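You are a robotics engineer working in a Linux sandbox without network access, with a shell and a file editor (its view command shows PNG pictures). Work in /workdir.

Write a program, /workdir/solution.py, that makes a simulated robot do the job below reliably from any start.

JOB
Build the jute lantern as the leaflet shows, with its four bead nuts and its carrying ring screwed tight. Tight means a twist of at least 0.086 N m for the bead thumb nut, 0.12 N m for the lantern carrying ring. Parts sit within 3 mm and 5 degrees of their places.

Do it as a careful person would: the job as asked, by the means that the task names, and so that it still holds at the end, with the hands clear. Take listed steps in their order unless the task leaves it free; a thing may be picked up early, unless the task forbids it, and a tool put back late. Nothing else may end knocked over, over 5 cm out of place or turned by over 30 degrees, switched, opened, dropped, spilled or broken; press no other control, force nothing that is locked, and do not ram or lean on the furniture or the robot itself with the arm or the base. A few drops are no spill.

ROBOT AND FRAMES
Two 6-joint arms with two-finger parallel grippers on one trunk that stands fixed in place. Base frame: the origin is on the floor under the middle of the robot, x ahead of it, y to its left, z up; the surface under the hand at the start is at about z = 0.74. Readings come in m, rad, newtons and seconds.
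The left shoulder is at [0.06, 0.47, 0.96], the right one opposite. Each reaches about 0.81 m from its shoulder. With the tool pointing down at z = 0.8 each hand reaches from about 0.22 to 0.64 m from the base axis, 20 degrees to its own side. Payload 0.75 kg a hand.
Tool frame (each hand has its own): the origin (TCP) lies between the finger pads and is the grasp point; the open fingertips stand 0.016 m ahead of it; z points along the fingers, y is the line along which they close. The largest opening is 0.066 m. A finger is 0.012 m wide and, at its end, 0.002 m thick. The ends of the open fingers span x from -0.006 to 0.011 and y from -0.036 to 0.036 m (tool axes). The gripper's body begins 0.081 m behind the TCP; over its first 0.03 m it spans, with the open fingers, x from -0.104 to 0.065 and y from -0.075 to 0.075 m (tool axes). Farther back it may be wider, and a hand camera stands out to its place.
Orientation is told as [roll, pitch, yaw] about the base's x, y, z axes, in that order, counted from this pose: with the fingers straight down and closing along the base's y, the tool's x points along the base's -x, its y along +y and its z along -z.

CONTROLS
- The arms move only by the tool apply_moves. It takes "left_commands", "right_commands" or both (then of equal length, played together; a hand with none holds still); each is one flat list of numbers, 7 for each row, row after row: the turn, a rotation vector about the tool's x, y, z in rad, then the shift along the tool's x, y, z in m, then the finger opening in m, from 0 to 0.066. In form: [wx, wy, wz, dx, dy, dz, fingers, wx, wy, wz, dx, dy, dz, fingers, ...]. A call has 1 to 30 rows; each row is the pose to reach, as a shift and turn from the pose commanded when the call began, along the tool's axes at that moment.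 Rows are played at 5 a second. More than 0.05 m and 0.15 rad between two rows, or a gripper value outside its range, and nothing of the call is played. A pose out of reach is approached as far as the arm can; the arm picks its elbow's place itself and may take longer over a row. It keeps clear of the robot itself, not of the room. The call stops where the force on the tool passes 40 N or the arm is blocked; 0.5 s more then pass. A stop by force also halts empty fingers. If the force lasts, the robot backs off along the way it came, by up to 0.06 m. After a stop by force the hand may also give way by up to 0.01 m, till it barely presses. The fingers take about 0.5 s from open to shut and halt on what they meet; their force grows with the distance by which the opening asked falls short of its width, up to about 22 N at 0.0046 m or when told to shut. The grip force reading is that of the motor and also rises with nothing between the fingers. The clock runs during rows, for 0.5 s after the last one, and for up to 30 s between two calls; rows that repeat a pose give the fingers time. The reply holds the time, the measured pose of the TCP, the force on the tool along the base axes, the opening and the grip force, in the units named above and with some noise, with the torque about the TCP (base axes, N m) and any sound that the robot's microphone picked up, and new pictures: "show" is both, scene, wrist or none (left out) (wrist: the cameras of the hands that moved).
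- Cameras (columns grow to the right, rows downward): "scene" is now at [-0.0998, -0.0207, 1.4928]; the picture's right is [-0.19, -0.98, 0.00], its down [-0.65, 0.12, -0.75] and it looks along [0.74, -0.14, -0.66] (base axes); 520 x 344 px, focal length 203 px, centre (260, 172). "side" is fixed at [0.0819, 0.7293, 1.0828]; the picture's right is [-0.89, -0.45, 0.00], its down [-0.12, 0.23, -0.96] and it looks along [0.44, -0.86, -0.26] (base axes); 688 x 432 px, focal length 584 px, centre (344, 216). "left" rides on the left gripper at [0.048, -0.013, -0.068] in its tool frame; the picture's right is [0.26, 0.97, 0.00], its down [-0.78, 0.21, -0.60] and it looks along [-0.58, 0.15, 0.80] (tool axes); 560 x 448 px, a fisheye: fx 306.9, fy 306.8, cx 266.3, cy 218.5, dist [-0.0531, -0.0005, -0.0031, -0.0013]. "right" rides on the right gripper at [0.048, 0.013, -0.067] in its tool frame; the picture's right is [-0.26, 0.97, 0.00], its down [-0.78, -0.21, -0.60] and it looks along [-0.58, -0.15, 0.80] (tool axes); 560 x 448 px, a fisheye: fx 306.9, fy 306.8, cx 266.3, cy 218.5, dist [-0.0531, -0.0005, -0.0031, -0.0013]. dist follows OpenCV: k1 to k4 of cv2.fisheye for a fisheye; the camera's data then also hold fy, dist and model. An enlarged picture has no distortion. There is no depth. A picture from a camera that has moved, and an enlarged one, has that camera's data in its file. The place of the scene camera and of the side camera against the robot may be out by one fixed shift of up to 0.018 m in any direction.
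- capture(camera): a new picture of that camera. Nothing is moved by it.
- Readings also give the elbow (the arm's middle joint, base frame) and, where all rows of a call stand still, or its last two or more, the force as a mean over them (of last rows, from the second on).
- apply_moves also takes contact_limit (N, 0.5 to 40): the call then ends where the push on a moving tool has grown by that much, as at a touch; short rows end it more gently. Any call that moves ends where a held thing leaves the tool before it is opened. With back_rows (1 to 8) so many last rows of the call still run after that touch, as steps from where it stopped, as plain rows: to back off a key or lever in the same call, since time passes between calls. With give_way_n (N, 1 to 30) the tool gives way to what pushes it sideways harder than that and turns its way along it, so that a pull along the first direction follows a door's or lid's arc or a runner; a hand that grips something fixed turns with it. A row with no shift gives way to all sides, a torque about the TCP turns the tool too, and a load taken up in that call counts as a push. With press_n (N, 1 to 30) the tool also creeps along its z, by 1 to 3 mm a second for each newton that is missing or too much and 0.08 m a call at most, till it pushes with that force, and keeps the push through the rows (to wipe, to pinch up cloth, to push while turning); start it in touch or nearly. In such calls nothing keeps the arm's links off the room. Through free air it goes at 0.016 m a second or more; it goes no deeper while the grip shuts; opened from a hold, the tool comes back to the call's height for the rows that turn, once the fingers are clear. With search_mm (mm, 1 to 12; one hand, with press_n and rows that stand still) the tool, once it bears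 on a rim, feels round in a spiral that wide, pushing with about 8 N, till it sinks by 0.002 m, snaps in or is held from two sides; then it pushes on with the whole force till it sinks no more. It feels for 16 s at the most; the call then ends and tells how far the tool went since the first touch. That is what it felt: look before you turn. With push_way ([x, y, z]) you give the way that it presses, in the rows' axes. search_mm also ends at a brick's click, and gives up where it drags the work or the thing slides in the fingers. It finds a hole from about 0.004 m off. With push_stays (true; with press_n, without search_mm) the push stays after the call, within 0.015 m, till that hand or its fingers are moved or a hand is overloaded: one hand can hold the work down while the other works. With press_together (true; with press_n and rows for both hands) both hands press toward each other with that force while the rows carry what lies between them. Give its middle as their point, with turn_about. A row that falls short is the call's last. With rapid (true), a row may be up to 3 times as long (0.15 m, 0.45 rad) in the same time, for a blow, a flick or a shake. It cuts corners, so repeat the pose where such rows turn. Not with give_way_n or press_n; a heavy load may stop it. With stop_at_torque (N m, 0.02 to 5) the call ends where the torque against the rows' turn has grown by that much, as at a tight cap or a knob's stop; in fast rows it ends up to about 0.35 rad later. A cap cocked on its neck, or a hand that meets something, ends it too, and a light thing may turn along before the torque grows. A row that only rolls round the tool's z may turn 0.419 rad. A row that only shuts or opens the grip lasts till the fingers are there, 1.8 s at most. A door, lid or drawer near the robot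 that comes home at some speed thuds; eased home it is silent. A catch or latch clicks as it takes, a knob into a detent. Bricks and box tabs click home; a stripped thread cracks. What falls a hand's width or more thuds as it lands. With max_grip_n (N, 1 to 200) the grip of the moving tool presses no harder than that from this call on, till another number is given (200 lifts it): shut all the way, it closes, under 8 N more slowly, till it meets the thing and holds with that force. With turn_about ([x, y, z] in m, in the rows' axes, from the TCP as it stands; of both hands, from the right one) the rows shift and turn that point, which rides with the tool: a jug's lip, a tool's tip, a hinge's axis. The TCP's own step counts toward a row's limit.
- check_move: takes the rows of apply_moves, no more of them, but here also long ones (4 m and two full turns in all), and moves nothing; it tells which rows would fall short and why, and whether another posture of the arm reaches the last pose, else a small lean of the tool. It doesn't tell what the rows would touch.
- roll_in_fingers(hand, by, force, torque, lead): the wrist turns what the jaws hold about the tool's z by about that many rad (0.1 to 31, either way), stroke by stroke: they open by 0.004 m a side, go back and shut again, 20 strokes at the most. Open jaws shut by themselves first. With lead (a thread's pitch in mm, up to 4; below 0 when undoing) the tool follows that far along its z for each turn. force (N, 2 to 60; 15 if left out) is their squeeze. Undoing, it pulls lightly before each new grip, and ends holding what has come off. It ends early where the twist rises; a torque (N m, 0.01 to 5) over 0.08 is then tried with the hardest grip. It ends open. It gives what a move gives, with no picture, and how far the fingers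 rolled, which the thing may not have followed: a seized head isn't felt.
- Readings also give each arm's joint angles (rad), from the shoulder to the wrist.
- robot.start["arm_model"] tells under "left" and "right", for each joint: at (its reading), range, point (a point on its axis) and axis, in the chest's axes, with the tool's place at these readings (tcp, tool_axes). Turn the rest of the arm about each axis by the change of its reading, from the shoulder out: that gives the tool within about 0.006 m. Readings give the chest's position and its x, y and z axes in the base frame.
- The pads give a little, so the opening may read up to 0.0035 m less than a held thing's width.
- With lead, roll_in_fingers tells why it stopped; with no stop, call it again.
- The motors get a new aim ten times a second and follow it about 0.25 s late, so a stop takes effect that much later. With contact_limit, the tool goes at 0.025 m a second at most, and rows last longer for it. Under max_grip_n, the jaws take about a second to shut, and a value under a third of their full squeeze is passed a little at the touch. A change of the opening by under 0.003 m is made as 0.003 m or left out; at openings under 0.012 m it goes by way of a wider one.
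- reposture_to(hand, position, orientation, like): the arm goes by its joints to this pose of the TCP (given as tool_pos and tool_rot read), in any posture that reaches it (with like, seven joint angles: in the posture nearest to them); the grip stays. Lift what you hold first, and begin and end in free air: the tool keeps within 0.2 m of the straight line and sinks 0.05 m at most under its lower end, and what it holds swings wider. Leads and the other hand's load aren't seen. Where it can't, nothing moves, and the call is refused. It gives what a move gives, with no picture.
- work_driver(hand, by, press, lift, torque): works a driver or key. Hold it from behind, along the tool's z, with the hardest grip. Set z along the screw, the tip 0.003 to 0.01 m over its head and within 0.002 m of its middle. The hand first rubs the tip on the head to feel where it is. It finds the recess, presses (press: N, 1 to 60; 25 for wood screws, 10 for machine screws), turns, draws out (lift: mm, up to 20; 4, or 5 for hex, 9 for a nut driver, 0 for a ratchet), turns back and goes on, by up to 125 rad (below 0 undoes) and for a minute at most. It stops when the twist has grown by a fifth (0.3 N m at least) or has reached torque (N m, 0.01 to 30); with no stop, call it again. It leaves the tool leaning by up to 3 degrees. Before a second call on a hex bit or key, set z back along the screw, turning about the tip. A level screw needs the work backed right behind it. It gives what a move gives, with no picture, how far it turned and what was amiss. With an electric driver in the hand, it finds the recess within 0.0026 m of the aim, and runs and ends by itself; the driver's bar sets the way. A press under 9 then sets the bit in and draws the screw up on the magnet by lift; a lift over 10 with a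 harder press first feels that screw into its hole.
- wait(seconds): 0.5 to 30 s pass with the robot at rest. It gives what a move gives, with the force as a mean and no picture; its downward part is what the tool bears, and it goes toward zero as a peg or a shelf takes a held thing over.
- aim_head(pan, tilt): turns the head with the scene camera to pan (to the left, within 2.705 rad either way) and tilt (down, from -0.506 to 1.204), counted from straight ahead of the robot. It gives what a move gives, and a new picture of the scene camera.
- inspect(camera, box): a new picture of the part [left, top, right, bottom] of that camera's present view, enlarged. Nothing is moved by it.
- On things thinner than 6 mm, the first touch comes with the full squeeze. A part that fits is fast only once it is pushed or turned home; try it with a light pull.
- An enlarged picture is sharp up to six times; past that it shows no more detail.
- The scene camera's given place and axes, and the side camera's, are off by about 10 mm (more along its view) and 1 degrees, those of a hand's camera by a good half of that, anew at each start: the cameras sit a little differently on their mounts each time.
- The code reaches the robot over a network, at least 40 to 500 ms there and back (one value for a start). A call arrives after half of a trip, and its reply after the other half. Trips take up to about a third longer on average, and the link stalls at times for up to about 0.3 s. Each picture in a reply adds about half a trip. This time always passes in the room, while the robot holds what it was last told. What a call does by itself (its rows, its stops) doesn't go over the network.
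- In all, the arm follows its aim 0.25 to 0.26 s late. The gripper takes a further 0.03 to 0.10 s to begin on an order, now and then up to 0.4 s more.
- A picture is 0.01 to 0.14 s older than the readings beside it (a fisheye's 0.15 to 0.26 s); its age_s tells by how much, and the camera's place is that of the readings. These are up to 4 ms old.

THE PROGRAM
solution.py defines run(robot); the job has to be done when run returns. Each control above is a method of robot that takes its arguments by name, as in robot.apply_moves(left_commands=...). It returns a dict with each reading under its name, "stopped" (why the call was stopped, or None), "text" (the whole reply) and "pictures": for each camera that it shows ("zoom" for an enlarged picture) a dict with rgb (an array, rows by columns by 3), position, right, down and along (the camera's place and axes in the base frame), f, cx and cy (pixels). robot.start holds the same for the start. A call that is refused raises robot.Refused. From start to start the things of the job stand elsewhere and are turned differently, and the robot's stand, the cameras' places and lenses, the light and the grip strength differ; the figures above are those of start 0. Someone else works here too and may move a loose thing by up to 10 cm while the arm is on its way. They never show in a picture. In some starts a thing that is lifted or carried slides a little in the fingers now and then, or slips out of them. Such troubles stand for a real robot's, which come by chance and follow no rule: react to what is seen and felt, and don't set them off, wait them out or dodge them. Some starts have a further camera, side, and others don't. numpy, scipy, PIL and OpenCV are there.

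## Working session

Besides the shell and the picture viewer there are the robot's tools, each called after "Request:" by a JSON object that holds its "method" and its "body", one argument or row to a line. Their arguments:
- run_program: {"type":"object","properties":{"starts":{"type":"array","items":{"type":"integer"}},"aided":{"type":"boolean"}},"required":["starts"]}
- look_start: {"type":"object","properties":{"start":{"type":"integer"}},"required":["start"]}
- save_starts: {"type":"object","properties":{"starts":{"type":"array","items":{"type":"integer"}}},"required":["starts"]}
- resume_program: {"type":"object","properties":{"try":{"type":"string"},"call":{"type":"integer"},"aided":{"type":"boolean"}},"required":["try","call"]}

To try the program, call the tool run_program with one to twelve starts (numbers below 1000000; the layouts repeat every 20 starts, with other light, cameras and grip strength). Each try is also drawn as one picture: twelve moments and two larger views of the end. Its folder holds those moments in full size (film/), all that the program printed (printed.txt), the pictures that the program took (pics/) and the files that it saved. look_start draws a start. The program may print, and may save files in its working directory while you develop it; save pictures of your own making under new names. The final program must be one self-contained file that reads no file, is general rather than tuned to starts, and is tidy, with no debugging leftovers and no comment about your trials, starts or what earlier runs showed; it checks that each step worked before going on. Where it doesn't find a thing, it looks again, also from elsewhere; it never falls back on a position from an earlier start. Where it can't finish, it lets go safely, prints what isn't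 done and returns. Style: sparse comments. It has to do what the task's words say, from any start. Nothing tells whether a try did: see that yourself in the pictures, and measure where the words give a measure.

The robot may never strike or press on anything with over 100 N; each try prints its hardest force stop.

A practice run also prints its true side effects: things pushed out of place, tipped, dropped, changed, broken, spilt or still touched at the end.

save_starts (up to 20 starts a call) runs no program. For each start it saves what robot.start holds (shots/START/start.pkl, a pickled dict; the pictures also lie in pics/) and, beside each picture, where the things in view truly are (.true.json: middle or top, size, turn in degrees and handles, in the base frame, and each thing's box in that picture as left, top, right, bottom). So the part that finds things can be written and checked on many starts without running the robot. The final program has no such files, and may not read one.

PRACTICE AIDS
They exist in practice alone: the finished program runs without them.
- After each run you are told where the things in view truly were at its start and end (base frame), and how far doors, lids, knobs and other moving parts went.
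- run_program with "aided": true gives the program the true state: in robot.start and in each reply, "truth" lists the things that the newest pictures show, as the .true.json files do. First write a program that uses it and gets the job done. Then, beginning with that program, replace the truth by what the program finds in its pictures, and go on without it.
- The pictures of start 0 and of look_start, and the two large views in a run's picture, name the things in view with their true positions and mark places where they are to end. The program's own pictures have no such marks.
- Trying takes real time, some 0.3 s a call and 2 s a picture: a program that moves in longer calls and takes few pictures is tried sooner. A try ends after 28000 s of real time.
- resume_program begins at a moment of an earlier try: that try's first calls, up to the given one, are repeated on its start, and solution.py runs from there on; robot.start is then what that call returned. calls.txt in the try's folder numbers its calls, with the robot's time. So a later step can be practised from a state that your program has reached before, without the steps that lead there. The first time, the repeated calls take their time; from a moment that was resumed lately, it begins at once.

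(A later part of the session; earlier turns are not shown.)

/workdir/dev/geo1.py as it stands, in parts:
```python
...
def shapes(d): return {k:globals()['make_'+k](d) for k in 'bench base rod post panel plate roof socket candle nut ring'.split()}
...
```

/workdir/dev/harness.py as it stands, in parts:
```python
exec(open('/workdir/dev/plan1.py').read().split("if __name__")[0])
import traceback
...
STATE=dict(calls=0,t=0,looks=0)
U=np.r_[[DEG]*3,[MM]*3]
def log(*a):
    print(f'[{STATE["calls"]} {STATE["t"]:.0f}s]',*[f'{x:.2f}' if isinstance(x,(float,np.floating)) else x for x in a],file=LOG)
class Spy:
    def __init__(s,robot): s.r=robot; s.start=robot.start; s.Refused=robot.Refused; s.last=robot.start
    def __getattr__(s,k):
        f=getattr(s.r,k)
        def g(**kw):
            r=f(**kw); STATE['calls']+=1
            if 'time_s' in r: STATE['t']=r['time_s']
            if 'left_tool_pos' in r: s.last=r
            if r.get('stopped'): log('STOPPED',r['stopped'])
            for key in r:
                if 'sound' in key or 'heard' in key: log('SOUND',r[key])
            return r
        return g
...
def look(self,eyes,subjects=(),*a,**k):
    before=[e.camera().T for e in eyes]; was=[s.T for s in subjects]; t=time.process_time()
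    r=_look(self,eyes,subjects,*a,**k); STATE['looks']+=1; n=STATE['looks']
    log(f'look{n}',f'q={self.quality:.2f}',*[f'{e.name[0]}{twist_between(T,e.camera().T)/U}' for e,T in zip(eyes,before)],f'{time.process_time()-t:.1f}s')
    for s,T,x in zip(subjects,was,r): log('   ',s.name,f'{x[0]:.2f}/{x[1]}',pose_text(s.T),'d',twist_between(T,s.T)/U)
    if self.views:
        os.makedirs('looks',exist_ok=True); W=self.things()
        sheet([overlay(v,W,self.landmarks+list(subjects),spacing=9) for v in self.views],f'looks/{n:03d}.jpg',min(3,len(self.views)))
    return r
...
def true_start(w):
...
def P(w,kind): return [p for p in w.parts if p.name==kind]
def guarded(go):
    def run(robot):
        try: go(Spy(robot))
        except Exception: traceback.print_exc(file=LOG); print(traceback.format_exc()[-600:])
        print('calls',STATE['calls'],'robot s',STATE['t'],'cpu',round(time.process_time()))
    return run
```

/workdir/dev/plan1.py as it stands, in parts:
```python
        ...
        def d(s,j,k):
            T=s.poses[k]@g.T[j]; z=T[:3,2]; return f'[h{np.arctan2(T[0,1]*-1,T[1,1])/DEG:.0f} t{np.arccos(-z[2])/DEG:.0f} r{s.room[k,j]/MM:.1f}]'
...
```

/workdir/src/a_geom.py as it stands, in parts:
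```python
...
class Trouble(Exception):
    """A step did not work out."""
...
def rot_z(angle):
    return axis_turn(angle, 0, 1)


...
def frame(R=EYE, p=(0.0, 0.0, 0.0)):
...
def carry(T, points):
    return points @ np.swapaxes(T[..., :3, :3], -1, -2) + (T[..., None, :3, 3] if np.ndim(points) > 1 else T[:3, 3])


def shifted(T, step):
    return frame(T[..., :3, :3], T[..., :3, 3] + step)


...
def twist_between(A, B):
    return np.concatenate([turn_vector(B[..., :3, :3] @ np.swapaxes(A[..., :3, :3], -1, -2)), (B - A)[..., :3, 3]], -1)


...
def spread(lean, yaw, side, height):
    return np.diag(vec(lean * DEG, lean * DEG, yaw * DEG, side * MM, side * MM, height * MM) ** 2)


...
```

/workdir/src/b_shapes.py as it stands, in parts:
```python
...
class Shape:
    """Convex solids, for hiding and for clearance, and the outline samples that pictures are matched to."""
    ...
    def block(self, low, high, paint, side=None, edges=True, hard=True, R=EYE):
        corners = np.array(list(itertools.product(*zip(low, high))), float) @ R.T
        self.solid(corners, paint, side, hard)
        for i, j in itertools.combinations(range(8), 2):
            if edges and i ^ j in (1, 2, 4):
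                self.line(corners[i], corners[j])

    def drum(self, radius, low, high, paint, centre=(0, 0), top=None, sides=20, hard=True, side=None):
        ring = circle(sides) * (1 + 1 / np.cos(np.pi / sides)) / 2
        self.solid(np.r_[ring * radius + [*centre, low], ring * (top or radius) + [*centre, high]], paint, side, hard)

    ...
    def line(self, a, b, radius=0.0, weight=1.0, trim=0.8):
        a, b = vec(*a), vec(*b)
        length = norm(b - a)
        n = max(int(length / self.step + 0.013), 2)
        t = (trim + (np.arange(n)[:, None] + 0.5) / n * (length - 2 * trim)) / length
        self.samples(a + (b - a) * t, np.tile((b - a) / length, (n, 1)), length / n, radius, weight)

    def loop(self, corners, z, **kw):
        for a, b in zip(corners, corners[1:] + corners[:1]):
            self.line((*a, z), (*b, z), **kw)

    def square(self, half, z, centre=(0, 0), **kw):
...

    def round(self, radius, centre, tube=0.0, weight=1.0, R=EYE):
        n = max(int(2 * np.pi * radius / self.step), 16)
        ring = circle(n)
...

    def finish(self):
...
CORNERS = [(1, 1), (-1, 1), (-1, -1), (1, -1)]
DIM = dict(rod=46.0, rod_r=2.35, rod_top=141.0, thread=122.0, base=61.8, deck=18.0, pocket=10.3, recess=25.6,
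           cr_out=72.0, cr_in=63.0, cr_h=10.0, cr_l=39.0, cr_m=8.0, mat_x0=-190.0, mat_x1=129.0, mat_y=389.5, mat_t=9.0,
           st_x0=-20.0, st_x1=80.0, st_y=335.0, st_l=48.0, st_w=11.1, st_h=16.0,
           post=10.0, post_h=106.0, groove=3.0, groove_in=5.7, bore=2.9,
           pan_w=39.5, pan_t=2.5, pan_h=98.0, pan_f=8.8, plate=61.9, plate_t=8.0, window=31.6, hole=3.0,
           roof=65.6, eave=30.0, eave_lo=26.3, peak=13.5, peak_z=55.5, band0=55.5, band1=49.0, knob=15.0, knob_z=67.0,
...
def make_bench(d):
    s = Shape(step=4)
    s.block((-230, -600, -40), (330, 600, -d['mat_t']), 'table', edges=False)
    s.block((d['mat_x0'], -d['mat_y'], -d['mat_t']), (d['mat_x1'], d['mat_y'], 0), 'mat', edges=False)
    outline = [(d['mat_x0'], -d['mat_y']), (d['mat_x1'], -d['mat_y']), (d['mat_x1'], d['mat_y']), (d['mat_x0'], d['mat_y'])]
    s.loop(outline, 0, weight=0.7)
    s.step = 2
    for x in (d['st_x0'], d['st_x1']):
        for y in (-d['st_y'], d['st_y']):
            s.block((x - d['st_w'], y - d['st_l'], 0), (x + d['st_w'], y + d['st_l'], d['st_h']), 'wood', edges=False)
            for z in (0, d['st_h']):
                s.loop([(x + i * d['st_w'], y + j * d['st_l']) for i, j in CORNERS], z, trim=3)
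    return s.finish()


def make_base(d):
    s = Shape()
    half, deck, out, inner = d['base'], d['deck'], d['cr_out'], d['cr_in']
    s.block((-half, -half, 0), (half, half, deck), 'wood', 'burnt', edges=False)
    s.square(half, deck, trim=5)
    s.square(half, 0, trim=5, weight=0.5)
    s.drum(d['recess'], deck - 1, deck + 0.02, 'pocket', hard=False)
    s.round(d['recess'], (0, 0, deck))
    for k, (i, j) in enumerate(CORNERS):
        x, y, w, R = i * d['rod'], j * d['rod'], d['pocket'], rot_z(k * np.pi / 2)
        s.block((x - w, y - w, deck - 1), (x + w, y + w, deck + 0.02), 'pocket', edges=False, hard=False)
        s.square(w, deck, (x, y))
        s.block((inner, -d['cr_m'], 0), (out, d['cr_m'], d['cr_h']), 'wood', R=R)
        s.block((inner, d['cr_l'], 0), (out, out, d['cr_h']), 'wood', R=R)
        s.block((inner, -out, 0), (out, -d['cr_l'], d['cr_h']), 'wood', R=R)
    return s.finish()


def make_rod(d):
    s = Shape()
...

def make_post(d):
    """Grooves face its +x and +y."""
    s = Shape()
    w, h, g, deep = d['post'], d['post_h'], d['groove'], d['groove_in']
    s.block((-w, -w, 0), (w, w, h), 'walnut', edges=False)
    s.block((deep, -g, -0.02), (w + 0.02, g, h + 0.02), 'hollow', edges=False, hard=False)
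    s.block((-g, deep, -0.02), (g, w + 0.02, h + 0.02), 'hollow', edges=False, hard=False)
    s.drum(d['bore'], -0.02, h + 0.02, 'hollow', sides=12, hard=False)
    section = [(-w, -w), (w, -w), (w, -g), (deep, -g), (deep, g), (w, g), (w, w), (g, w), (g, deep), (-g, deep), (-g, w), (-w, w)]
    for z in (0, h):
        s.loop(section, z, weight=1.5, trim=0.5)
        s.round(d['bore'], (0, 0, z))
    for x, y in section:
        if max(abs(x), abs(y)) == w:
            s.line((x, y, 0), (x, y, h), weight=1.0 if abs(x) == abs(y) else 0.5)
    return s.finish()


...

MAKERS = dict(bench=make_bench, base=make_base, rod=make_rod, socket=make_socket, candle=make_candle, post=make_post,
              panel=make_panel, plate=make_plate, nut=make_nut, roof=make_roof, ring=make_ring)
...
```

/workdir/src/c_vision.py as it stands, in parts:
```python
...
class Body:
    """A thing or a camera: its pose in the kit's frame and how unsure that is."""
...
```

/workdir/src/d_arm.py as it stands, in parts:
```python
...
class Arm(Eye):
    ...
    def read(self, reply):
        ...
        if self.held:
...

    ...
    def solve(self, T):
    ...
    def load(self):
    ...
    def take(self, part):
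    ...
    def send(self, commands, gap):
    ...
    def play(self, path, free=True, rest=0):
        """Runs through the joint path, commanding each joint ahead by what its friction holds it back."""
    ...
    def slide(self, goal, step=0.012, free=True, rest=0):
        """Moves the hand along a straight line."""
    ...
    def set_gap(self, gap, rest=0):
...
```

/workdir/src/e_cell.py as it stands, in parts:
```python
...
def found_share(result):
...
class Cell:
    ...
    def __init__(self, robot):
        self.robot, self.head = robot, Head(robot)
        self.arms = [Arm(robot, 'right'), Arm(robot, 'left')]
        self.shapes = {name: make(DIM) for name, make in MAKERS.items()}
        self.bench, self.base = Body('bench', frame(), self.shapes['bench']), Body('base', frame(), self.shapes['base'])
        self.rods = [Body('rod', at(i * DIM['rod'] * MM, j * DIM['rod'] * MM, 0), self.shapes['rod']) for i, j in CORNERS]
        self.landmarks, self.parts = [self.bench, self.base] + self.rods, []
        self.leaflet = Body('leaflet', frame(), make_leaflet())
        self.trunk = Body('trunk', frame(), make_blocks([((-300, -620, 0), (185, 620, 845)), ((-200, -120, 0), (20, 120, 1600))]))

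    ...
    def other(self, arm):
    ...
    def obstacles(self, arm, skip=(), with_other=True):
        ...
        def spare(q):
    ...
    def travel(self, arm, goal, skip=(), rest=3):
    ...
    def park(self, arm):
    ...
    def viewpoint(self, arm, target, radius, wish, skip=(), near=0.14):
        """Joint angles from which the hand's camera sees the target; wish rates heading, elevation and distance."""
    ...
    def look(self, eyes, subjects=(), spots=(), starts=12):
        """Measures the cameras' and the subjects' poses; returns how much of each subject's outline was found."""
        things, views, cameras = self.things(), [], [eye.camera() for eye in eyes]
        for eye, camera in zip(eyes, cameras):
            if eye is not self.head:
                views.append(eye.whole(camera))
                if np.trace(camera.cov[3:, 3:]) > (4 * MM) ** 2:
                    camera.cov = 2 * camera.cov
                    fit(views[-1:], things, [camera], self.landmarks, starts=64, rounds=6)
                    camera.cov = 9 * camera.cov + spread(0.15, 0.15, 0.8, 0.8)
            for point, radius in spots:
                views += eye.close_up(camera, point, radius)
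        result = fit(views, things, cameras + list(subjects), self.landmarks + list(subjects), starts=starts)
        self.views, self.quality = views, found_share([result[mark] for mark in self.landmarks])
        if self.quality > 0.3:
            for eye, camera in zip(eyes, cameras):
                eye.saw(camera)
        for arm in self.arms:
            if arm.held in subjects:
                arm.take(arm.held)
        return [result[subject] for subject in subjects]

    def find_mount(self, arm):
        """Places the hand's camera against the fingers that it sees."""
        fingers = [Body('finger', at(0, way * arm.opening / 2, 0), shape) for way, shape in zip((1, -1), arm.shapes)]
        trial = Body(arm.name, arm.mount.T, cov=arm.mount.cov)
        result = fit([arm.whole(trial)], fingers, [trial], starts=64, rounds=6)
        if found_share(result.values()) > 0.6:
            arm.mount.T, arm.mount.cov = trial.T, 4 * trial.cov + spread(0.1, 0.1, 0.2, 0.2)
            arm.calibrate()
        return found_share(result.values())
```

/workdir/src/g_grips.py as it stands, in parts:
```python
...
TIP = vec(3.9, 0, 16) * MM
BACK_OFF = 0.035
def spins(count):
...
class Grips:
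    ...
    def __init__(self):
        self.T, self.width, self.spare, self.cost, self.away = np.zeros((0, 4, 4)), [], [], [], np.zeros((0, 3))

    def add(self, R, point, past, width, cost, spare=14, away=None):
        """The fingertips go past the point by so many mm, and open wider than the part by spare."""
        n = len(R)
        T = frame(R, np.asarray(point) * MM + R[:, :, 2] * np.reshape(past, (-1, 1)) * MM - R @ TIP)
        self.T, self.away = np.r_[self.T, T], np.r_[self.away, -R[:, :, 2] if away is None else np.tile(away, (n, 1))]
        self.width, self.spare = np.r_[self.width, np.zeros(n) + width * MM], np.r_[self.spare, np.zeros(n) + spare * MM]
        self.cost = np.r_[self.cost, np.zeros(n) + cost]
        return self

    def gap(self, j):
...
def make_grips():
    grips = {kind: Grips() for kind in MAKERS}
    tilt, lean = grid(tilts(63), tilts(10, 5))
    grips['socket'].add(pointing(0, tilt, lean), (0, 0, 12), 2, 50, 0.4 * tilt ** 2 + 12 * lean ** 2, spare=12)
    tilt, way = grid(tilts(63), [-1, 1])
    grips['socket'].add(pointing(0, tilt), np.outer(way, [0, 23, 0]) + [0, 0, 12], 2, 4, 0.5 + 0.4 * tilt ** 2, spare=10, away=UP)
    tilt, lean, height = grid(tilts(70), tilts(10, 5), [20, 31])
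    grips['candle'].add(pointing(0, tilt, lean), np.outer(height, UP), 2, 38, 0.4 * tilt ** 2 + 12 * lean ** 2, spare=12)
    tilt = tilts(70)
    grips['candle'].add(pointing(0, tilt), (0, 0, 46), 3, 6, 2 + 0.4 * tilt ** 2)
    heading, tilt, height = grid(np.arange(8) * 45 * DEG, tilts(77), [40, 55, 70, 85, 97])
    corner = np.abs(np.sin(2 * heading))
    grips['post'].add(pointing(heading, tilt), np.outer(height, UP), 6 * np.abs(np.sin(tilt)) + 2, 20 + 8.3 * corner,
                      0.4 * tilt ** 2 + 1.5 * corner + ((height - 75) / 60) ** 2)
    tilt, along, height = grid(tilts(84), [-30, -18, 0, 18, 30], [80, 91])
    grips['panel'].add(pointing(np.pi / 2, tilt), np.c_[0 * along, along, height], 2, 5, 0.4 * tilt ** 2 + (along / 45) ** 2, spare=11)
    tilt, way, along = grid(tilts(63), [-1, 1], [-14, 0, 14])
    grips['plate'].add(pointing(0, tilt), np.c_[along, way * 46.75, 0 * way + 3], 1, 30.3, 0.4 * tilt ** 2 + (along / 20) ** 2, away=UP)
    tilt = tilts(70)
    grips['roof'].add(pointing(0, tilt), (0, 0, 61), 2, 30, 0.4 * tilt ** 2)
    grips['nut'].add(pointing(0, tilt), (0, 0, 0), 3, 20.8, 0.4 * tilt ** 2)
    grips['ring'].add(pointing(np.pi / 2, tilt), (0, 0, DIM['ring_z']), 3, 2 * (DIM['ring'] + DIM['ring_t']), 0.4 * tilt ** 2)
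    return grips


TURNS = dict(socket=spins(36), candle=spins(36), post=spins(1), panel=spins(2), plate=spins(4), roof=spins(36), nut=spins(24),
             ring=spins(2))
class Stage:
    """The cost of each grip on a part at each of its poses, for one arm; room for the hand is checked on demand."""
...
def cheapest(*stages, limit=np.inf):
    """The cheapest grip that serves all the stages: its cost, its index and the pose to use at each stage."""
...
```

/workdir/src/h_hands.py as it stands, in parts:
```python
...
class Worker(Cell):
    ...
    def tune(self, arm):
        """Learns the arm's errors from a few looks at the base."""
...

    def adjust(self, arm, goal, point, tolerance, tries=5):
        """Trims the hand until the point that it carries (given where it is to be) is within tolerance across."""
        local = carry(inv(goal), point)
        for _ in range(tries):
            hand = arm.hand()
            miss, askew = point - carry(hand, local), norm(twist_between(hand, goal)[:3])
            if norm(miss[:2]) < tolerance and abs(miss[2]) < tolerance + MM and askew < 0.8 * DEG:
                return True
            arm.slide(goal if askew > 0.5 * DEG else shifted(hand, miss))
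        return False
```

View /workdir/runs/008_start31/looks/018.jpg

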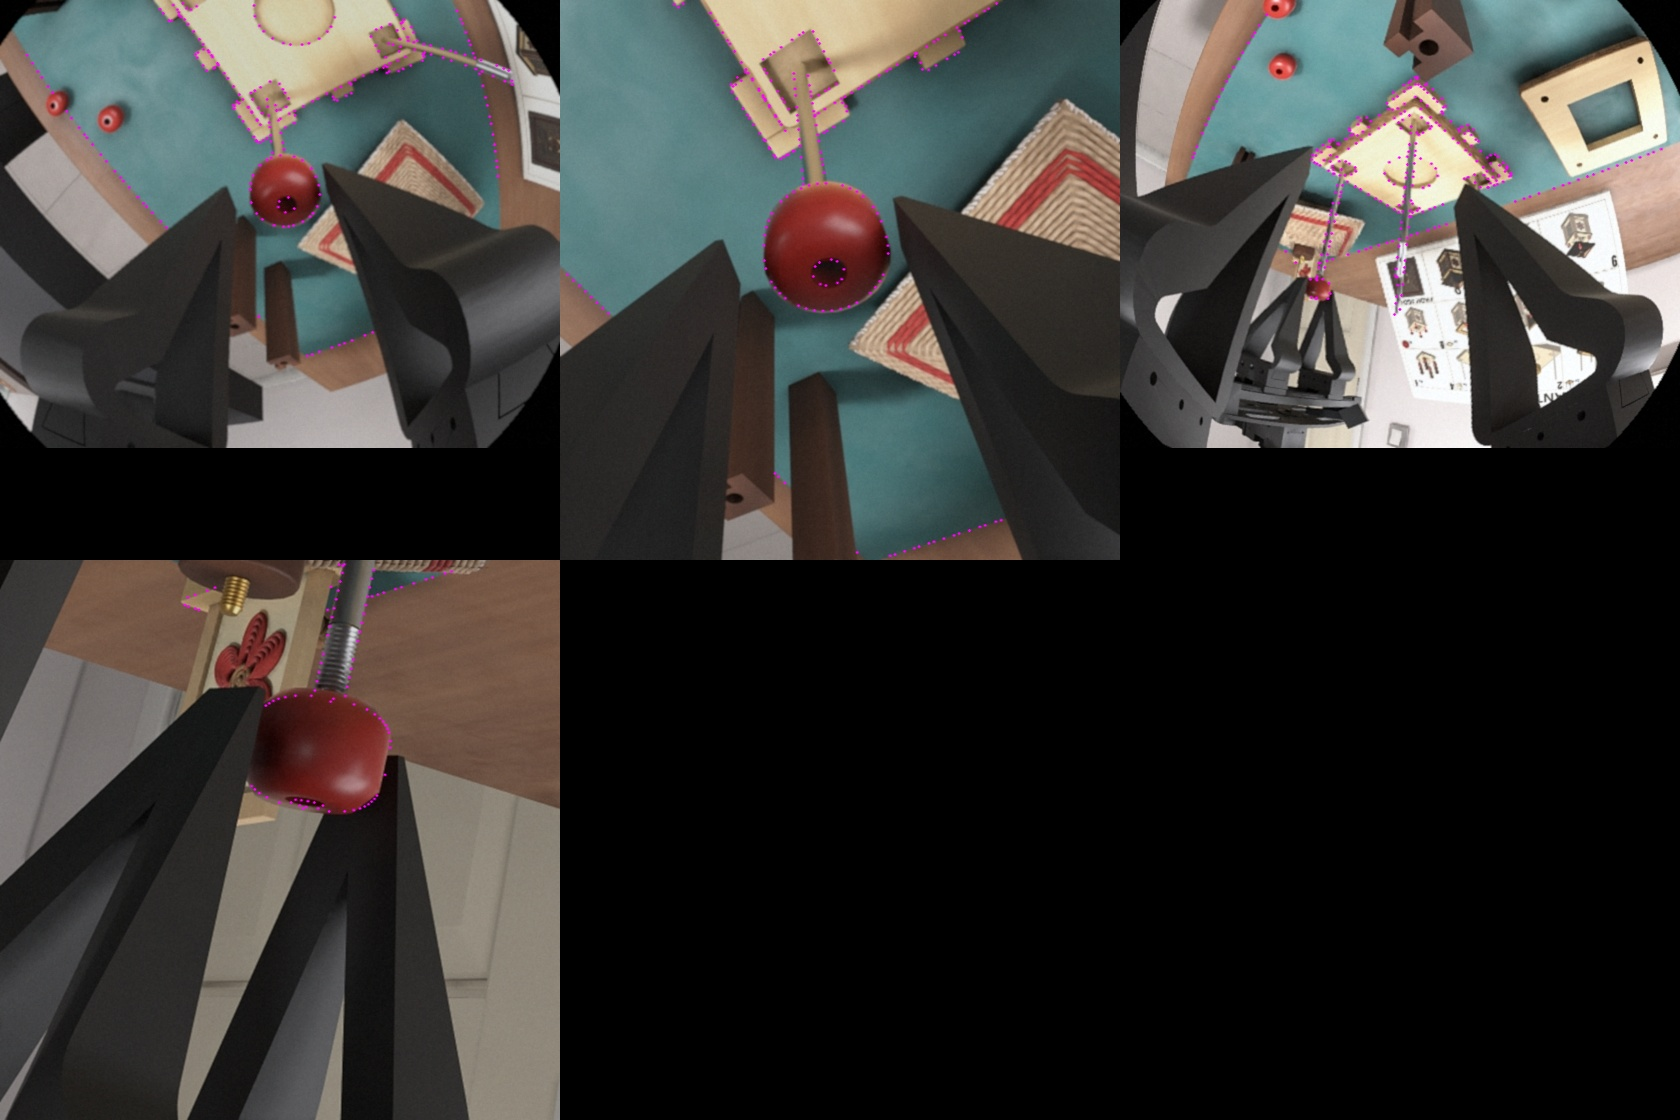

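View /tmp/a.jpg

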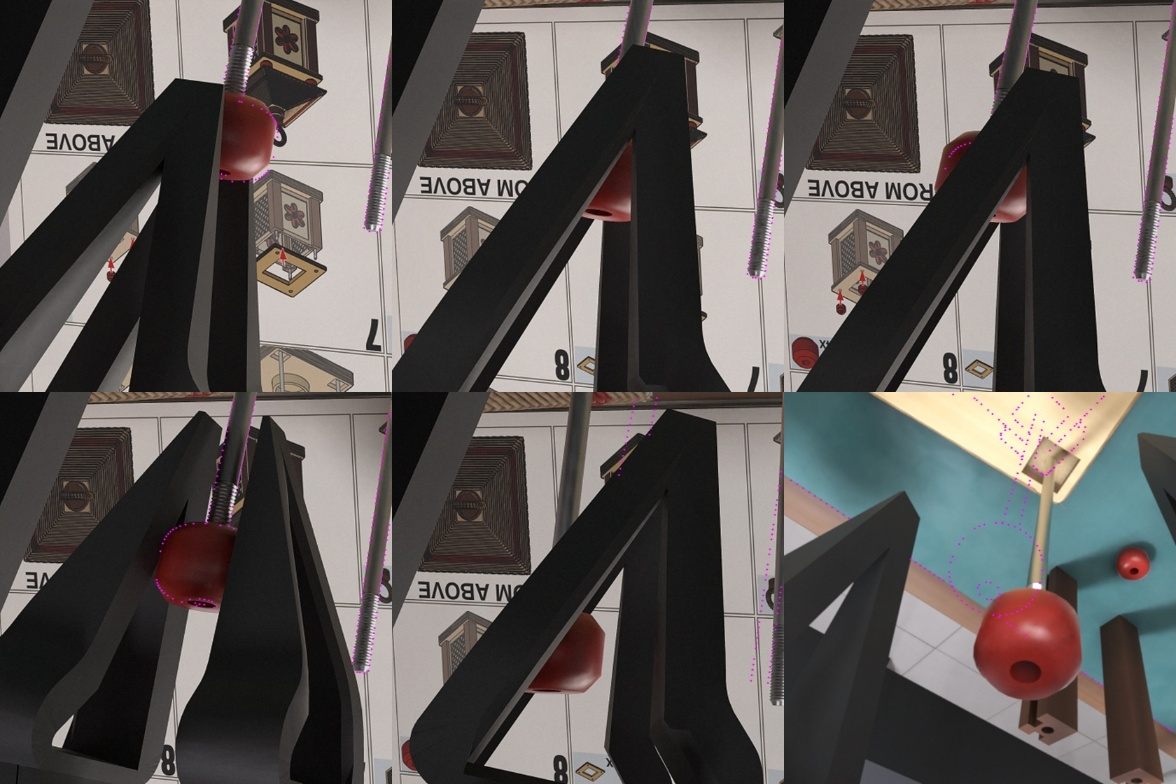

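```bash
cd /workdir
python3 - <<'E'
p='src/b_shapes.py'; s=open(p).read()
s=s.replace('''                s.loop([(x + i * d['st_w'], y + j * d['st_l']) for i, j in CORNERS], z, trim=3)
''','''                s.loop([(x + i * d['st_w'], y + j * d['st_l']) for i, j in CORNERS], z, trim=3)
    s.step = 1.5
    for k in range(4):
        for low, high in ((-d['cr_m'], d['cr_m']), (d['cr_l'], d['cr_out']), (-d['cr_out'], -d['cr_l'])):
            s.block((d['cr_in'], low, 0), (d['cr_out'], high, d['cr_h']), 'wood', R=rot_z(k * np.pi / 2))
''')
a=s.index('def make_base'); b=s.index('def make_post')
s=s[:a]+'''def make_base(d):
    s = Shape()
    half, deck, w = d['base'], d['deck'], d['pocket']
    s.block((-half, -half, 0), (half, half, deck), 'wood', 'burnt', edges=False)
    s.square(half, deck, trim=5)
    s.square(half, 0, trim=5, weight=0.5)
    s.drum(d['recess'], deck - 1, deck + 0.02, 'pocket', hard=False)
    s.round(d['recess'], (0, 0, deck))
    for x, y in np.array(CORNERS) * d['rod']:
        s.block((x - w, y - w, deck - 1), (x + w, y + w, deck + 0.02), 'pocket', edges=False, hard=False)
        s.square(w, deck, (x, y))
        s.drum(d['rod_r'], deck, d['rod_top'], 'steel', (x, y), sides=10)
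        s.line((x, y, deck), (x, y, d['thread']), d['rod_r'], weight=0.5)
        s.line((x, y, d['thread']), (x, y, d['rod_top']), d['rod_r'])
        s.round(2.0, (x, y, d['rod_top'] - 0.5))
    return s.finish()


'''+s[b:]
s=s.replace("base=make_base, rod=make_rod, ","base=make_base, ")
open(p,'w').write(s)

p='src/e_cell.py'; s=open(p).read()
s=s.replace('''        self.bench, self.base = Body('bench', frame(), self.shapes['bench']), Body('base', frame(), self.shapes['base'])
        self.rods = [Body('rod', at(i * DIM['rod'] * MM, j * DIM['rod'] * MM, 0), self.shapes['rod']) for i, j in CORNERS]
        self.landmarks, self.parts = [self.bench, self.base] + self.rods, []
''','''        self.bench = Body('bench', frame(), self.shapes['bench'])
        self.base = Body('base', frame(), self.shapes['base'], spread(0.01, 0.2, 0.3, 0.02))
        self.landmarks, self.parts, self.built = [self.bench, self.base], [], []
''')
s=s.replace('''        result = fit(views, things, cameras + list(subjects), self.landmarks + list(subjects), starts=starts)
        self.views, self.quality = views, found_share([result[mark] for mark in self.landmarks])
        if self.quality > 0.3:
            for eye, camera in zip(eyes, cameras):
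                eye.saw(camera)
''','''        before = self.base.T
        self.base.cov = self.base.cov + spread(0.005, 0.02, 0.04, 0.01)
        result = fit(views, things, [*cameras, self.base, *subjects], [*self.landmarks, *subjects], starts=starts)
        self.views, self.quality = views, found_share([result[mark] for mark in self.landmarks])
        if self.quality > 0.3:
            for eye, camera in zip(eyes, cameras):
                eye.saw(camera)
        for part in self.built:
            if part not in subjects:
                part.T = self.base.T @ inv(before) @ part.T
''')
s=s.replace('''    def find_mount(''','''    def jostled(self, lean=0.02):
        """The base has some play in its cradle, and may have used it."""
        self.base.cov = spread(lean, 0.5, 0.7, 0.02 + lean)

    def find_mount(''')
open(p,'w').write(s)

p='src/h_hands.py'; s=open(p).read()
s=s[:s.index('    def adjust(')]+'''    def adjust(self, arm, goal, point, tolerance, tries=5):
        """Trims the hand until the point that it carries (given where it is to be) is within tolerance across."""
        local = carry(inv(goal), point)
        for _ in range(tries):
            hand = arm.hand()
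            miss, askew = point - carry(hand, local), norm(twist_between(hand, goal)[:3])
            if norm(miss[:2]) < tolerance and abs(miss[2]) < tolerance + MM and askew < 0.8 * DEG:
                return True
            arm.slide(goal if askew > 0.5 * DEG else shifted(hand, miss))
        return False

    def spot(self, part):
        return carry(part.T, part.shape.middle), 1.15 * part.shape.radius + 4 * MM

    def pick(self, arm, part, j, turn_by, rise=0.03):
        grips, giver = self.grips[part.name], self.other(arm)
        part.T = part.T @ turn_by
        if giver.held is part:
            giver.take(part)
        away = part.T[:3, :3] @ grips.away[j]
        arm.gap = float(grips.gap(j))
        self.travel(arm, arm.solve(shifted(part.T @ grips.T[j], away * BACK_OFF)))
        part.cov = spread(1, 3, 2.5, 1.2)
        (share, count), = self.look([arm], [part], [self.spot(part)])
        if share < 0.3 or count < 10:
            raise Trouble(f'the {part.name} is not where it was')
        T = part.T @ grips.T[j]
        near = shifted(T, away * grips.depth[j])
        arm.slide(near)
        self.adjust(arm, near, carry(near, TIP), 1.0 * MM, 3)
        arm.slide(T, 0.005, free=False)
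        self.adjust(arm, T, carry(T, TIP), 1.2 * MM, 2)
        arm.set_gap(0, rest=1)
        if abs(arm.opening + MM - grips.width[j]) > 2.5 * MM:
            raise Trouble(f'the grip missed the {part.name}')
        arm.take(part)
        arm.grip[1, 3] -= (inv(grips.T[j]) - arm.grip)[1, 3] * -1
        arm.choice = j
        if giver.held is part:
            self.let_go(giver)
        else:
            arm.slide(shifted(arm.hand(), UP * rise), 0.008, rest=3)
        part.cov = spread(2.5, 2.5, 1.5, 1.5)
        self.look([arm], [part], [self.spot(part)])

    def let_go(self, arm, spare=0.5):
        part, grips, j = arm.held, self.grips[arm.held.name], arm.choice
        away = part.T[:3, :3] @ grips.away[j]
        arm.play([arm.q], free=False)
        arm.held = None
        arm.set_gap(grips.width[j] + spare * grips.spare[j])
        arm.slide(shifted(arm.hand(), away * BACK_OFF), 0.008, rest=3)

    def watch(self, arm, point, radius, skip):
        """Brings the idle hand's camera to see the point across the working hand's line of sight."""
        helper, way = self.other(arm), point - arm.camera().p

        def wish(heading, rise, far):
            return 1.2 * np.cos(heading - np.arctan2(way[1], way[0])) ** 2 + 4 * far + 1.5 * (rise - 0.55) ** 2

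        q = self.viewpoint(helper, point, radius, wish, skip, near=0.19)
        if q is None:
            return [arm, self.head]
        self.travel(helper, q)
        return [arm, helper, self.head]

    def bring(self, arm, T, point, tolerance):
        """Trims the held part to T; point is given in the part's frame."""
        return self.adjust(arm, T @ inv(arm.grip), carry(T, point), tolerance)

    def lower(self, arm, T, step=0.003):
        """Lowers the held part toward T and tells how far above it that ended."""
        arm.slide(T @ inv(arm.grip), step, free=False)
        return arm.held.p[2] - T[2, 3]

    def enter(self, arm, goal, mouth, eyes, spots, also=(), twist=0.0):
        """Pecks the held part into an opening that it meets at the height mouth over its goal."""
        part = arm.held
        for n in range(14):
            if n % 3 == 0:
                arm.set_gap(0, rest=1)
                for body in (part, *also):
                    body.cov = spread(1.5, 1.5, 1, 1) if body is part else spread(0.2, 1, 0.4, 0.3)
                self.look(eyes, [part, *also], spots)
            aside = 0.45 * MM * np.sqrt(n // 2) * vec(np.cos(2.4 * n), np.sin(2.4 * n), 0)
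            T = shifted(goal() @ at(0, 0, 0, twist * (0, 1, -1)[n % 3]), aside)
            self.bring(arm, shifted(T, UP * (mouth + 2.5 * MM)), vec(0, 0, 0), 0.5 * MM)
            for depth in (4 * MM, 6 * MM):
                sunk = depth - self.lower(arm, shifted(T, UP * (mouth - depth)))
                note('peck', n, depth / MM, sunk / MM, twist_between(goal(), part.T) / U)
                if sunk > 2 * MM:
                    return
            self.jostled()
            arm.slide(shifted(T, UP * (mouth + 4 * MM)) @ inv(arm.grip), 0.004)
        raise Trouble(f'the {part.name} does not go in')
'''
s=s.replace("        arm.grip[1, 3] -= (inv(grips.T[j]) - arm.grip)[1, 3] * -1\n","        arm.grip[1, 3] = inv(grips.T[j])[1, 3]\n")
open(p,'w').write(s)

p='src/g_grips.py'; s=open(p).read()
s=s.replace('''        self.T, self.width, self.spare, self.cost, self.away = np.zeros((0, 4, 4)), [], [], [], np.zeros((0, 3))

    def add(self, R, point, past, width, cost, spare=14, away=None):''','''        self.T, self.away = np.zeros((0, 4, 4)), np.zeros((0, 3))
        self.width, self.spare, self.depth, self.cost = [], [], [], []

    def add(self, R, point, past, width, cost, spare=14, depth=14, away=None):''')
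s=s.replace('''        self.cost = np.r_[self.cost, np.zeros(n) + cost]''','''        self.depth, self.cost = np.r_[self.depth, np.zeros(n) + depth * MM], np.r_[self.cost, np.zeros(n) + cost]''')
s=s.replace("[40, 55, 70, 85, 97])","[40, 55, 70, 85, 95])").replace("6 * np.abs(np.sin(tilt)) + 2","8").replace("np.c_[0 * along, along, height], 2,","np.c_[0 * along, along, height], 5,").replace("[80, 91])","[78, 90])")
s=s.replace("(0, 0, 0), 3, 20.8","(0, 0, 0), 3.5, 20.5")
open(p,'w').write(s)

p='dev/harness.py'; s=open(p).read()
s=s.replace("class Spy:","note=log\nSERVO=[]\n_send=Arm.send\ndef send(self,commands,gap):\n    q,c=self.q,self.command\n    try: _send(self,commands,gap)\n    finally: SERVO.append((STATE['calls'],self.name,q,c,commands[-6:],len(commands),self.q,self.lag.copy(),gap,sys._getframe(2).f_code.co_name,sys._getframe(3).f_code.co_name))\nArm.send=send\nclass Spy:")
s=s.replace("        print('calls'","        pickle.dump(SERVO,open('servo.pkl','wb')); print('calls'")
s=s.replace("""            for key in r:
                if 'sound' in key or 'heard' in key: log('SOUND',r[key])
""","""            for line in r.get('text','').split('\\n'):
                if k not in('capture','inspect','aim_head') and not line.startswith(('left_','right_','time_s','chest','head','stopped')) and line.strip(): log('TEXT',line[:200])
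""")
s=s.replace("f'{time.process_time()-t:.1f}s')","'base',twist_between(frame(),self.base.T)[2:5]/U[2:5],f'{time.process_time()-t:.1f}s')")
s=s.replace("print(traceback.format_exc()[-600:])","print(traceback.format_exc()[-200:])")
s+='''
def state(w,a): r=w.robot.last; return f"gap {r[a.name+'_finger_gap']*1e3:.1f} F {r[a.name+'_finger_force']} f {np.array(r[a.name+'_ft_force'])} m {np.array(r[a.name+'_moment'])}"
def checkpoint(w,name):
    r=w.robot; views=w.views; w.views=None; objs=[w,w.head,*w.arms]
    for o in objs: o.robot=None
    import types
    def dump(o):
        if isinstance(o,(Body,Eye,Cell)): return o
    sh={id(s):k for k,s in w.shapes.items()}
    class Pk(pickle.Pickler):
        def persistent_id(self,o):
            if isinstance(o,Shape) and id(o) in sh: return ('shape',sh[id(o)])
            if isinstance(o,type) and o.__name__ in globals() and globals()[o.__name__] is o and o.__module__ not in('numpy',): return ('class',o.__name__)
    g=w.grips; w.grips=None
    Pk(open(f'ck_{name}.pkl','wb')).dump((w,dict(STATE))); w.grips=g; w.views=views
    for o in objs: o.robot=r
    log('CHECKPOINT',name)
def restore(robot,run,name):
    S={k:m(DIM) for k,m in MAKERS.items()}
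    class Un(pickle.Unpickler):
        def persistent_load(self,p): return S[p[1]] if p[0]=='shape' else globals()[p[1]]
    w,st=Un(open(f'/workdir/runs/{run}/ck_{name}.pkl','rb')).load(); STATE.update(st); w.grips=make_grips()
    for o in (w,w.head,*w.arms): o.robot=robot
    return w
'''
open(p,'w').write(s)
p='dev/plan1.py'; s=open(p).read()
open(p,'w').write(s)
E
cat > solution.py <<'E'
exec(open('/workdir/dev/harness.py').read())
def direct(w,p,Y,S,rise,arms=None):
    g=w.grips[p.name]; best=(np.inf,)
    for a in arms or w.arms:
        W=w.obstacles(a,[p],False)
        cost,j,k=cheapest(Stage(a,g,p.T@TURNS[p.name],.03,W),Stage(a,g,Y@S,rise,W,.5),limit=best[0])
        if j is not None: best=(cost,a,j,k)
    return best
def put(w,p,rel,S,mouths,also=(),rise=.03,keep=False):
    cost,a,j,k=direct(w,p,w.base.T@rel,S,mouths[0]+.008); log('PLAN',p.name,cost,a.name,j,k)
    w.park(w.other(a)); w.pick(a,p,j,TURNS[p.name][k[0]],rise)
    goal=lambda:w.base.T@rel@S[k[1]]
    for n,mouth in enumerate(mouths):
        T=shifted(goal(),UP*(mouth+.008)); pt=goal()[:3,3]+UP*mouth; rad=max(.03,norm(p.shape.corners[:,:2],axis=1).max()*1.1)
        if n==0: w.travel(a,a.solve(T@inv(a.grip)))
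        else: a.slide(shifted(T,-UP*.003)@inv(a.grip),.01,False)
        eyes=w.watch(a,pt,rad*.7,[p,w.base,*also]) if n==0 else eyes
        w.enter(a,goal,mouth,eyes,[(pt,rad)],also,1.3*DEG*n)
    left=w.lower(a,shifted(goal(),-UP*.003),.008); log('seat',left/MM-3,state(w,a))
    for d in(5,7):
        left=w.lower(a,shifted(goal(),-UP*d*MM)); log('seat',left/MM-d,state(w,a))
    w.jostled()
    if keep: return a,eyes
    w.let_go(a); p.cov=spread(1,1.5,1,2); w.look(eyes,[p],[w.spot(p)]); w.built.append(p); log('PLACED',p.name,twist_between(goal(),p.T)/U)
def setdown(w,p,a,Z):
    cost,a,j,k=direct(w,p,Z,TURNS[p.name],.03,[a]); w.park(w.other(a)); w.pick(a,p,j,TURNS[p.name][k[0]]); Z=Z@TURNS[p.name][k[1]]
    w.travel(a,a.solve(shifted(Z,UP*.015)@inv(a.grip))); log('down',w.lower(a,shifted(Z,-UP*.002))/MM-2); w.let_go(a)
def go(robot):
    w=Worker(robot); true_start(w)
    for a in w.arms: tune(w,a); w.park(a)
    checkpoint(w,'tuned')
    setdown(w,P(w,'socket')[0],w.arms[1],at(-.13,.075,0))
    put(w,P(w,'socket')[0],at(0,0,.013),TURNS['socket'],[.005])
    put(w,P(w,'candle')[0],at(0,0,.016),TURNS['candle'],[.015]); checkpoint(w,'candle')
    po=P(w,'post'); posts={}
    for k,p in ((0,po[2]),(3,po[0]),(1,po[3]),(2,po[1])): put(w,p,at(CORNERS[k][0]*.046,CORNERS[k][1]*.046,.013,np.pi+k*np.pi/2),spins(1),[.128,.005]); posts[k]=p
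    checkpoint(w,'posts')
    pa=P(w,'panel'); f=lambda l,s:[p for p in pa if p.label==l and p.p[1]*s>0][0]
    for p,T,ks in ((f('rosette',-1),at(.046,0,.018),(0,3)),(f('rosette',1),at(-.046,0,.018),(1,2)),(f('lattice',-1),at(0,-.046,.018,np.pi/2),(2,3))): put(w,p,T,spins(2),[.101],[posts[k] for k in ks])
    checkpoint(w,'panels')
    put(w,P(w,'plate')[0],at(0,0,.119),spins(4),[.022],rise=.02); checkpoint(w,'plate')
run=guarded(go)
E
python3 -c "exec(open('solution.py').read())"
```

```text
(no output)
```

Request:
{"method": "run_program", "body": {
  "starts": [30,31,50]
}}

```text
start 30: the program ran to its end; ended at 160 s after 82 calls; force stops 0; side effects: ln dish is still touched; picture: runs/009_start30/film.png
truly, at the start (base frame, m): brass candle socket middle [0.304, 0.162, 0.758], turned 35.0 degrees; battery candle middle [0.495, -0.505, 0.777], turned 107.0 degrees; grooved lantern post middle [0.325, 0.005, 0.802], turned 90.0 degrees; grooved lantern post middle [0.325, -0.06, 0.802], turned 180.0 degrees; grooved lantern post middle [0.325, -0.33, 0.802], turned 90.0 degrees; grooved lantern post middle [0.325, -0.395, 0.802], turned 180.0 degrees; rosette panel middle [0.435, 0.14, 0.8], turned -90.0 degrees; rosette panel middle [0.535, -0.53, 0.8], turned -90.0 degrees; lattice panel middle [0.435, -0.53, 0.8], turned -90.0 degrees; lattice panel middle [0.535, 0.14, 0.8], turned -90.0 degrees; lantern top plate middle [0.49, -0.005, 0.761], turned -90.0 degrees; lantern roof middle [0.49, -0.385, 0.787], turned -90.0 degrees; bead thumb nut middle [0.282, -0.054, 0.756], turned 174.0 degrees; bead thumb nut middle [0.376, -0.35, 0.756], turned 25.0 degrees; bead thumb nut middle [0.383, -0.424, 0.756], turned 162.0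 degrees; bead thumb nut middle [0.343, -0.447, 0.756], turned 36.0 degrees
truly, at the end (base frame, m): brass candle socket middle [0.326, -0.119, 0.79], turned 111.0 degrees; battery candle middle [0.495, -0.505, 0.777], turned 107.0 degrees; grooved lantern post middle [0.325, 0.005, 0.802], turned 90.0 degrees; grooved lantern post middle [0.325, -0.06, 0.802], turned -180.0 degrees; grooved lantern post middle [0.325, -0.33, 0.802], turned 90.0 degrees; grooved lantern post middle [0.325, -0.395, 0.802], turned -180.0 degrees; rosette panel middle [0.435, 0.14, 0.8], turned -90.0 degrees; rosette panel middle [0.535, -0.53, 0.8], turned -90.0 degrees; lattice panel middle [0.435, -0.53, 0.8], turned -90.0 degrees; lattice panel middle [0.535, 0.14, 0.8], turned -90.0 degrees; lantern top plate middle [0.49, -0.005, 0.761], turned -90.0 degrees; lantern roof middle [0.49, -0.385, 0.787], turned -90.0 degrees; bead thumb nut middle [0.282, -0.054, 0.756], turned 174.0 degrees; bead thumb nut middle [0.376, -0.35, 0.756], turned 25.0 degrees; bead thumb nut middle [0.383, -0.424, 0.756], turned 162.0 degrees; bead thumb nut middle [0.343, -0.447, 0.756], turned 36.0 degrees
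  ~~~~~~~~^^^^^^^^^^^^^^^^^^^^^^^^^^
  File "/workdir/src/e_cell.py", line 93, in travel
    raise Trouble(f'the {arm.name} arm finds no free way')
<run_path>.Trouble: the right arm finds no free way

calls 82 robot s 159.0 cpu 14

start 31: the program ran to its end; ended at 104 s after 58 calls; force stops 0; side effects: ln dish is still touched; picture: runs/009_start31/film.png
truly, at the start (base frame, m): brass candle socket middle [0.367, 0.172, 0.758], turned 49.0 degrees; battery candle middle [0.432, -0.607, 0.768], turned 13.0 degrees; grooved lantern post middle [0.325, 0.005, 0.802], turned 90.0 degrees; grooved lantern post middle [0.325, -0.06, 0.802], turned -180.0 degrees; grooved lantern post middle [0.325, -0.33, 0.802], turned 90.0 degrees; grooved lantern post middle [0.325, -0.395, 0.802], turned -180.0 degrees; rosette panel middle [0.435, 0.14, 0.8], turned -90.0 degrees; rosette panel middle [0.535, -0.53, 0.8], turned -90.0 degrees; lattice panel middle [0.435, -0.53, 0.8], turned -90.0 degrees; lattice panel middle [0.535, 0.14, 0.8], turned -90.0 degrees; lantern top plate middle [0.49, -0.005, 0.761], turned -90.0 degrees; lantern roof middle [0.454, -0.382, 0.787], turned 27.0 degrees; bead thumb nut middle [0.275, 0.008, 0.756], turned -115.0 degrees; bead thumb nut middle [0.269, -0.139, 0.756], turned -109.0 degrees; bead thumb nut middle [0.311, -0.284, 0.756], turned -127.0 degrees; bead thumb nut middle [0.301, -0.185, 0.756], turned -100.0 degrees
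truly, at the end (base frame, m): brass candle socket middle [0.368, 0.176, 0.759], turned 58.0 degrees; battery candle middle [0.432, -0.607, 0.768], turned 13.0 degrees; grooved lantern post middle [0.325, 0.005, 0.802], turned 90.0 degrees; grooved lantern post middle [0.325, -0.06, 0.802], turned -180.0 degrees; grooved lantern post middle [0.325, -0.33, 0.802], turned 90.0 degrees; grooved lantern post middle [0.325, -0.395, 0.802], turned -180.0 degrees; rosette panel middle [0.435, 0.14, 0.8], turned -90.0 degrees; rosette panel middle [0.535, -0.53, 0.8], turned -90.0 degrees; lattice panel middle [0.435, -0.53, 0.8], turned -90.0 degrees; lattice panel middle [0.535, 0.14, 0.8], turned -90.0 degrees; lantern top plate middle [0.49, -0.005, 0.761], turned -90.0 degrees; lantern roof middle [0.454, -0.382, 0.787], turned 27.0 degrees; bead thumb nut middle [0.275, 0.008, 0.756], turned -115.0 degrees; bead thumb nut middle [0.269, -0.139, 0.756], turned -109.0 degrees; bead thumb nut middle [0.311, -0.284, 0.756], turned -127.0 degrees; bead thumb nut middle [0.301, -0.185, 0.756], turned -100.0 degrees
              ~~~~~~^^^^^^^^^^^^^^^^^^^^^^^^^^^
  File "/workdir/src/h_hands.py", line 64, in pick
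    raise Trouble(f'the grip missed the {part.name}')
<run_path>.Trouble: the grip missed the socket

calls 58 robot s 104.0 cpu 6

start 50: the program ran to its end; ended at 103 s after 61 calls; force stops 0; side effects: ln dish is still touched; picture: runs/009_start50/film.png
truly, at the start (base frame, m): brass candle socket middle [0.304, 0.162, 0.758], turned 35.0 degrees; battery candle middle [0.495, -0.505, 0.777], turned 107.0 degrees; grooved lantern post middle [0.325, 0.005, 0.802], turned 90.0 degrees; grooved lantern post middle [0.325, -0.06, 0.802], turned 180.0 degrees; grooved lantern post middle [0.325, -0.33, 0.802], turned 90.0 degrees; grooved lantern post middle [0.325, -0.395, 0.802], turned 180.0 degrees; rosette panel middle [0.435, 0.14, 0.8], turned -90.0 degrees; rosette panel middle [0.535, -0.53, 0.8], turned -90.0 degrees; lattice panel middle [0.435, -0.53, 0.8], turned -90.0 degrees; lattice panel middle [0.535, 0.14, 0.8], turned -90.0 degrees; lantern top plate middle [0.49, -0.005, 0.761], turned -90.0 degrees; lantern roof middle [0.49, -0.385, 0.787], turned -90.0 degrees; bead thumb nut middle [0.282, -0.054, 0.756], turned 174.0 degrees; bead thumb nut middle [0.376, -0.35, 0.756], turned 25.0 degrees; bead thumb nut middle [0.383, -0.424, 0.756], turned 162.0 degrees; bead thumb nut middle [0.343, -0.447, 0.756], turned 36.0 degrees
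truly, at the end (base frame, m): brass candle socket middle [0.306, 0.165, 0.759], turned 43.0 degrees; battery candle middle [0.495, -0.505, 0.777], turned 107.0 degrees; grooved lantern post middle [0.325, 0.005, 0.802], turned 90.0 degrees; grooved lantern post middle [0.325, -0.06, 0.802], turned -180.0 degrees; grooved lantern post middle [0.325, -0.33, 0.802], turned 90.0 degrees; grooved lantern post middle [0.325, -0.395, 0.802], turned -180.0 degrees; rosette panel middle [0.435, 0.14, 0.8], turned -90.0 degrees; rosette panel middle [0.535, -0.53, 0.8], turned -90.0 degrees; lattice panel middle [0.435, -0.53, 0.8], turned -90.0 degrees; lattice panel middle [0.535, 0.14, 0.8], turned -90.0 degrees; lantern top plate middle [0.49, -0.005, 0.761], turned -90.0 degrees; lantern roof middle [0.49, -0.385, 0.787], turned -90.0 degrees; bead thumb nut middle [0.282, -0.054, 0.756], turned 174.0 degrees; bead thumb nut middle [0.376, -0.35, 0.756], turned 25.0 degrees; bead thumb nut middle [0.383, -0.424, 0.756], turned 162.0 degrees; bead thumb nut middle [0.343, -0.447, 0.756], turned 36.0 degrees
              ~~~~~~^^^^^^^^^^^^^^^^^^^^^^^^^^^
  File "/workdir/src/h_hands.py", line 64, in pick
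    raise Trouble(f'the grip missed the {part.name}')
<run_path>.Trouble: the grip missed the socket

calls 61 robot s 103.3 cpu 7
```

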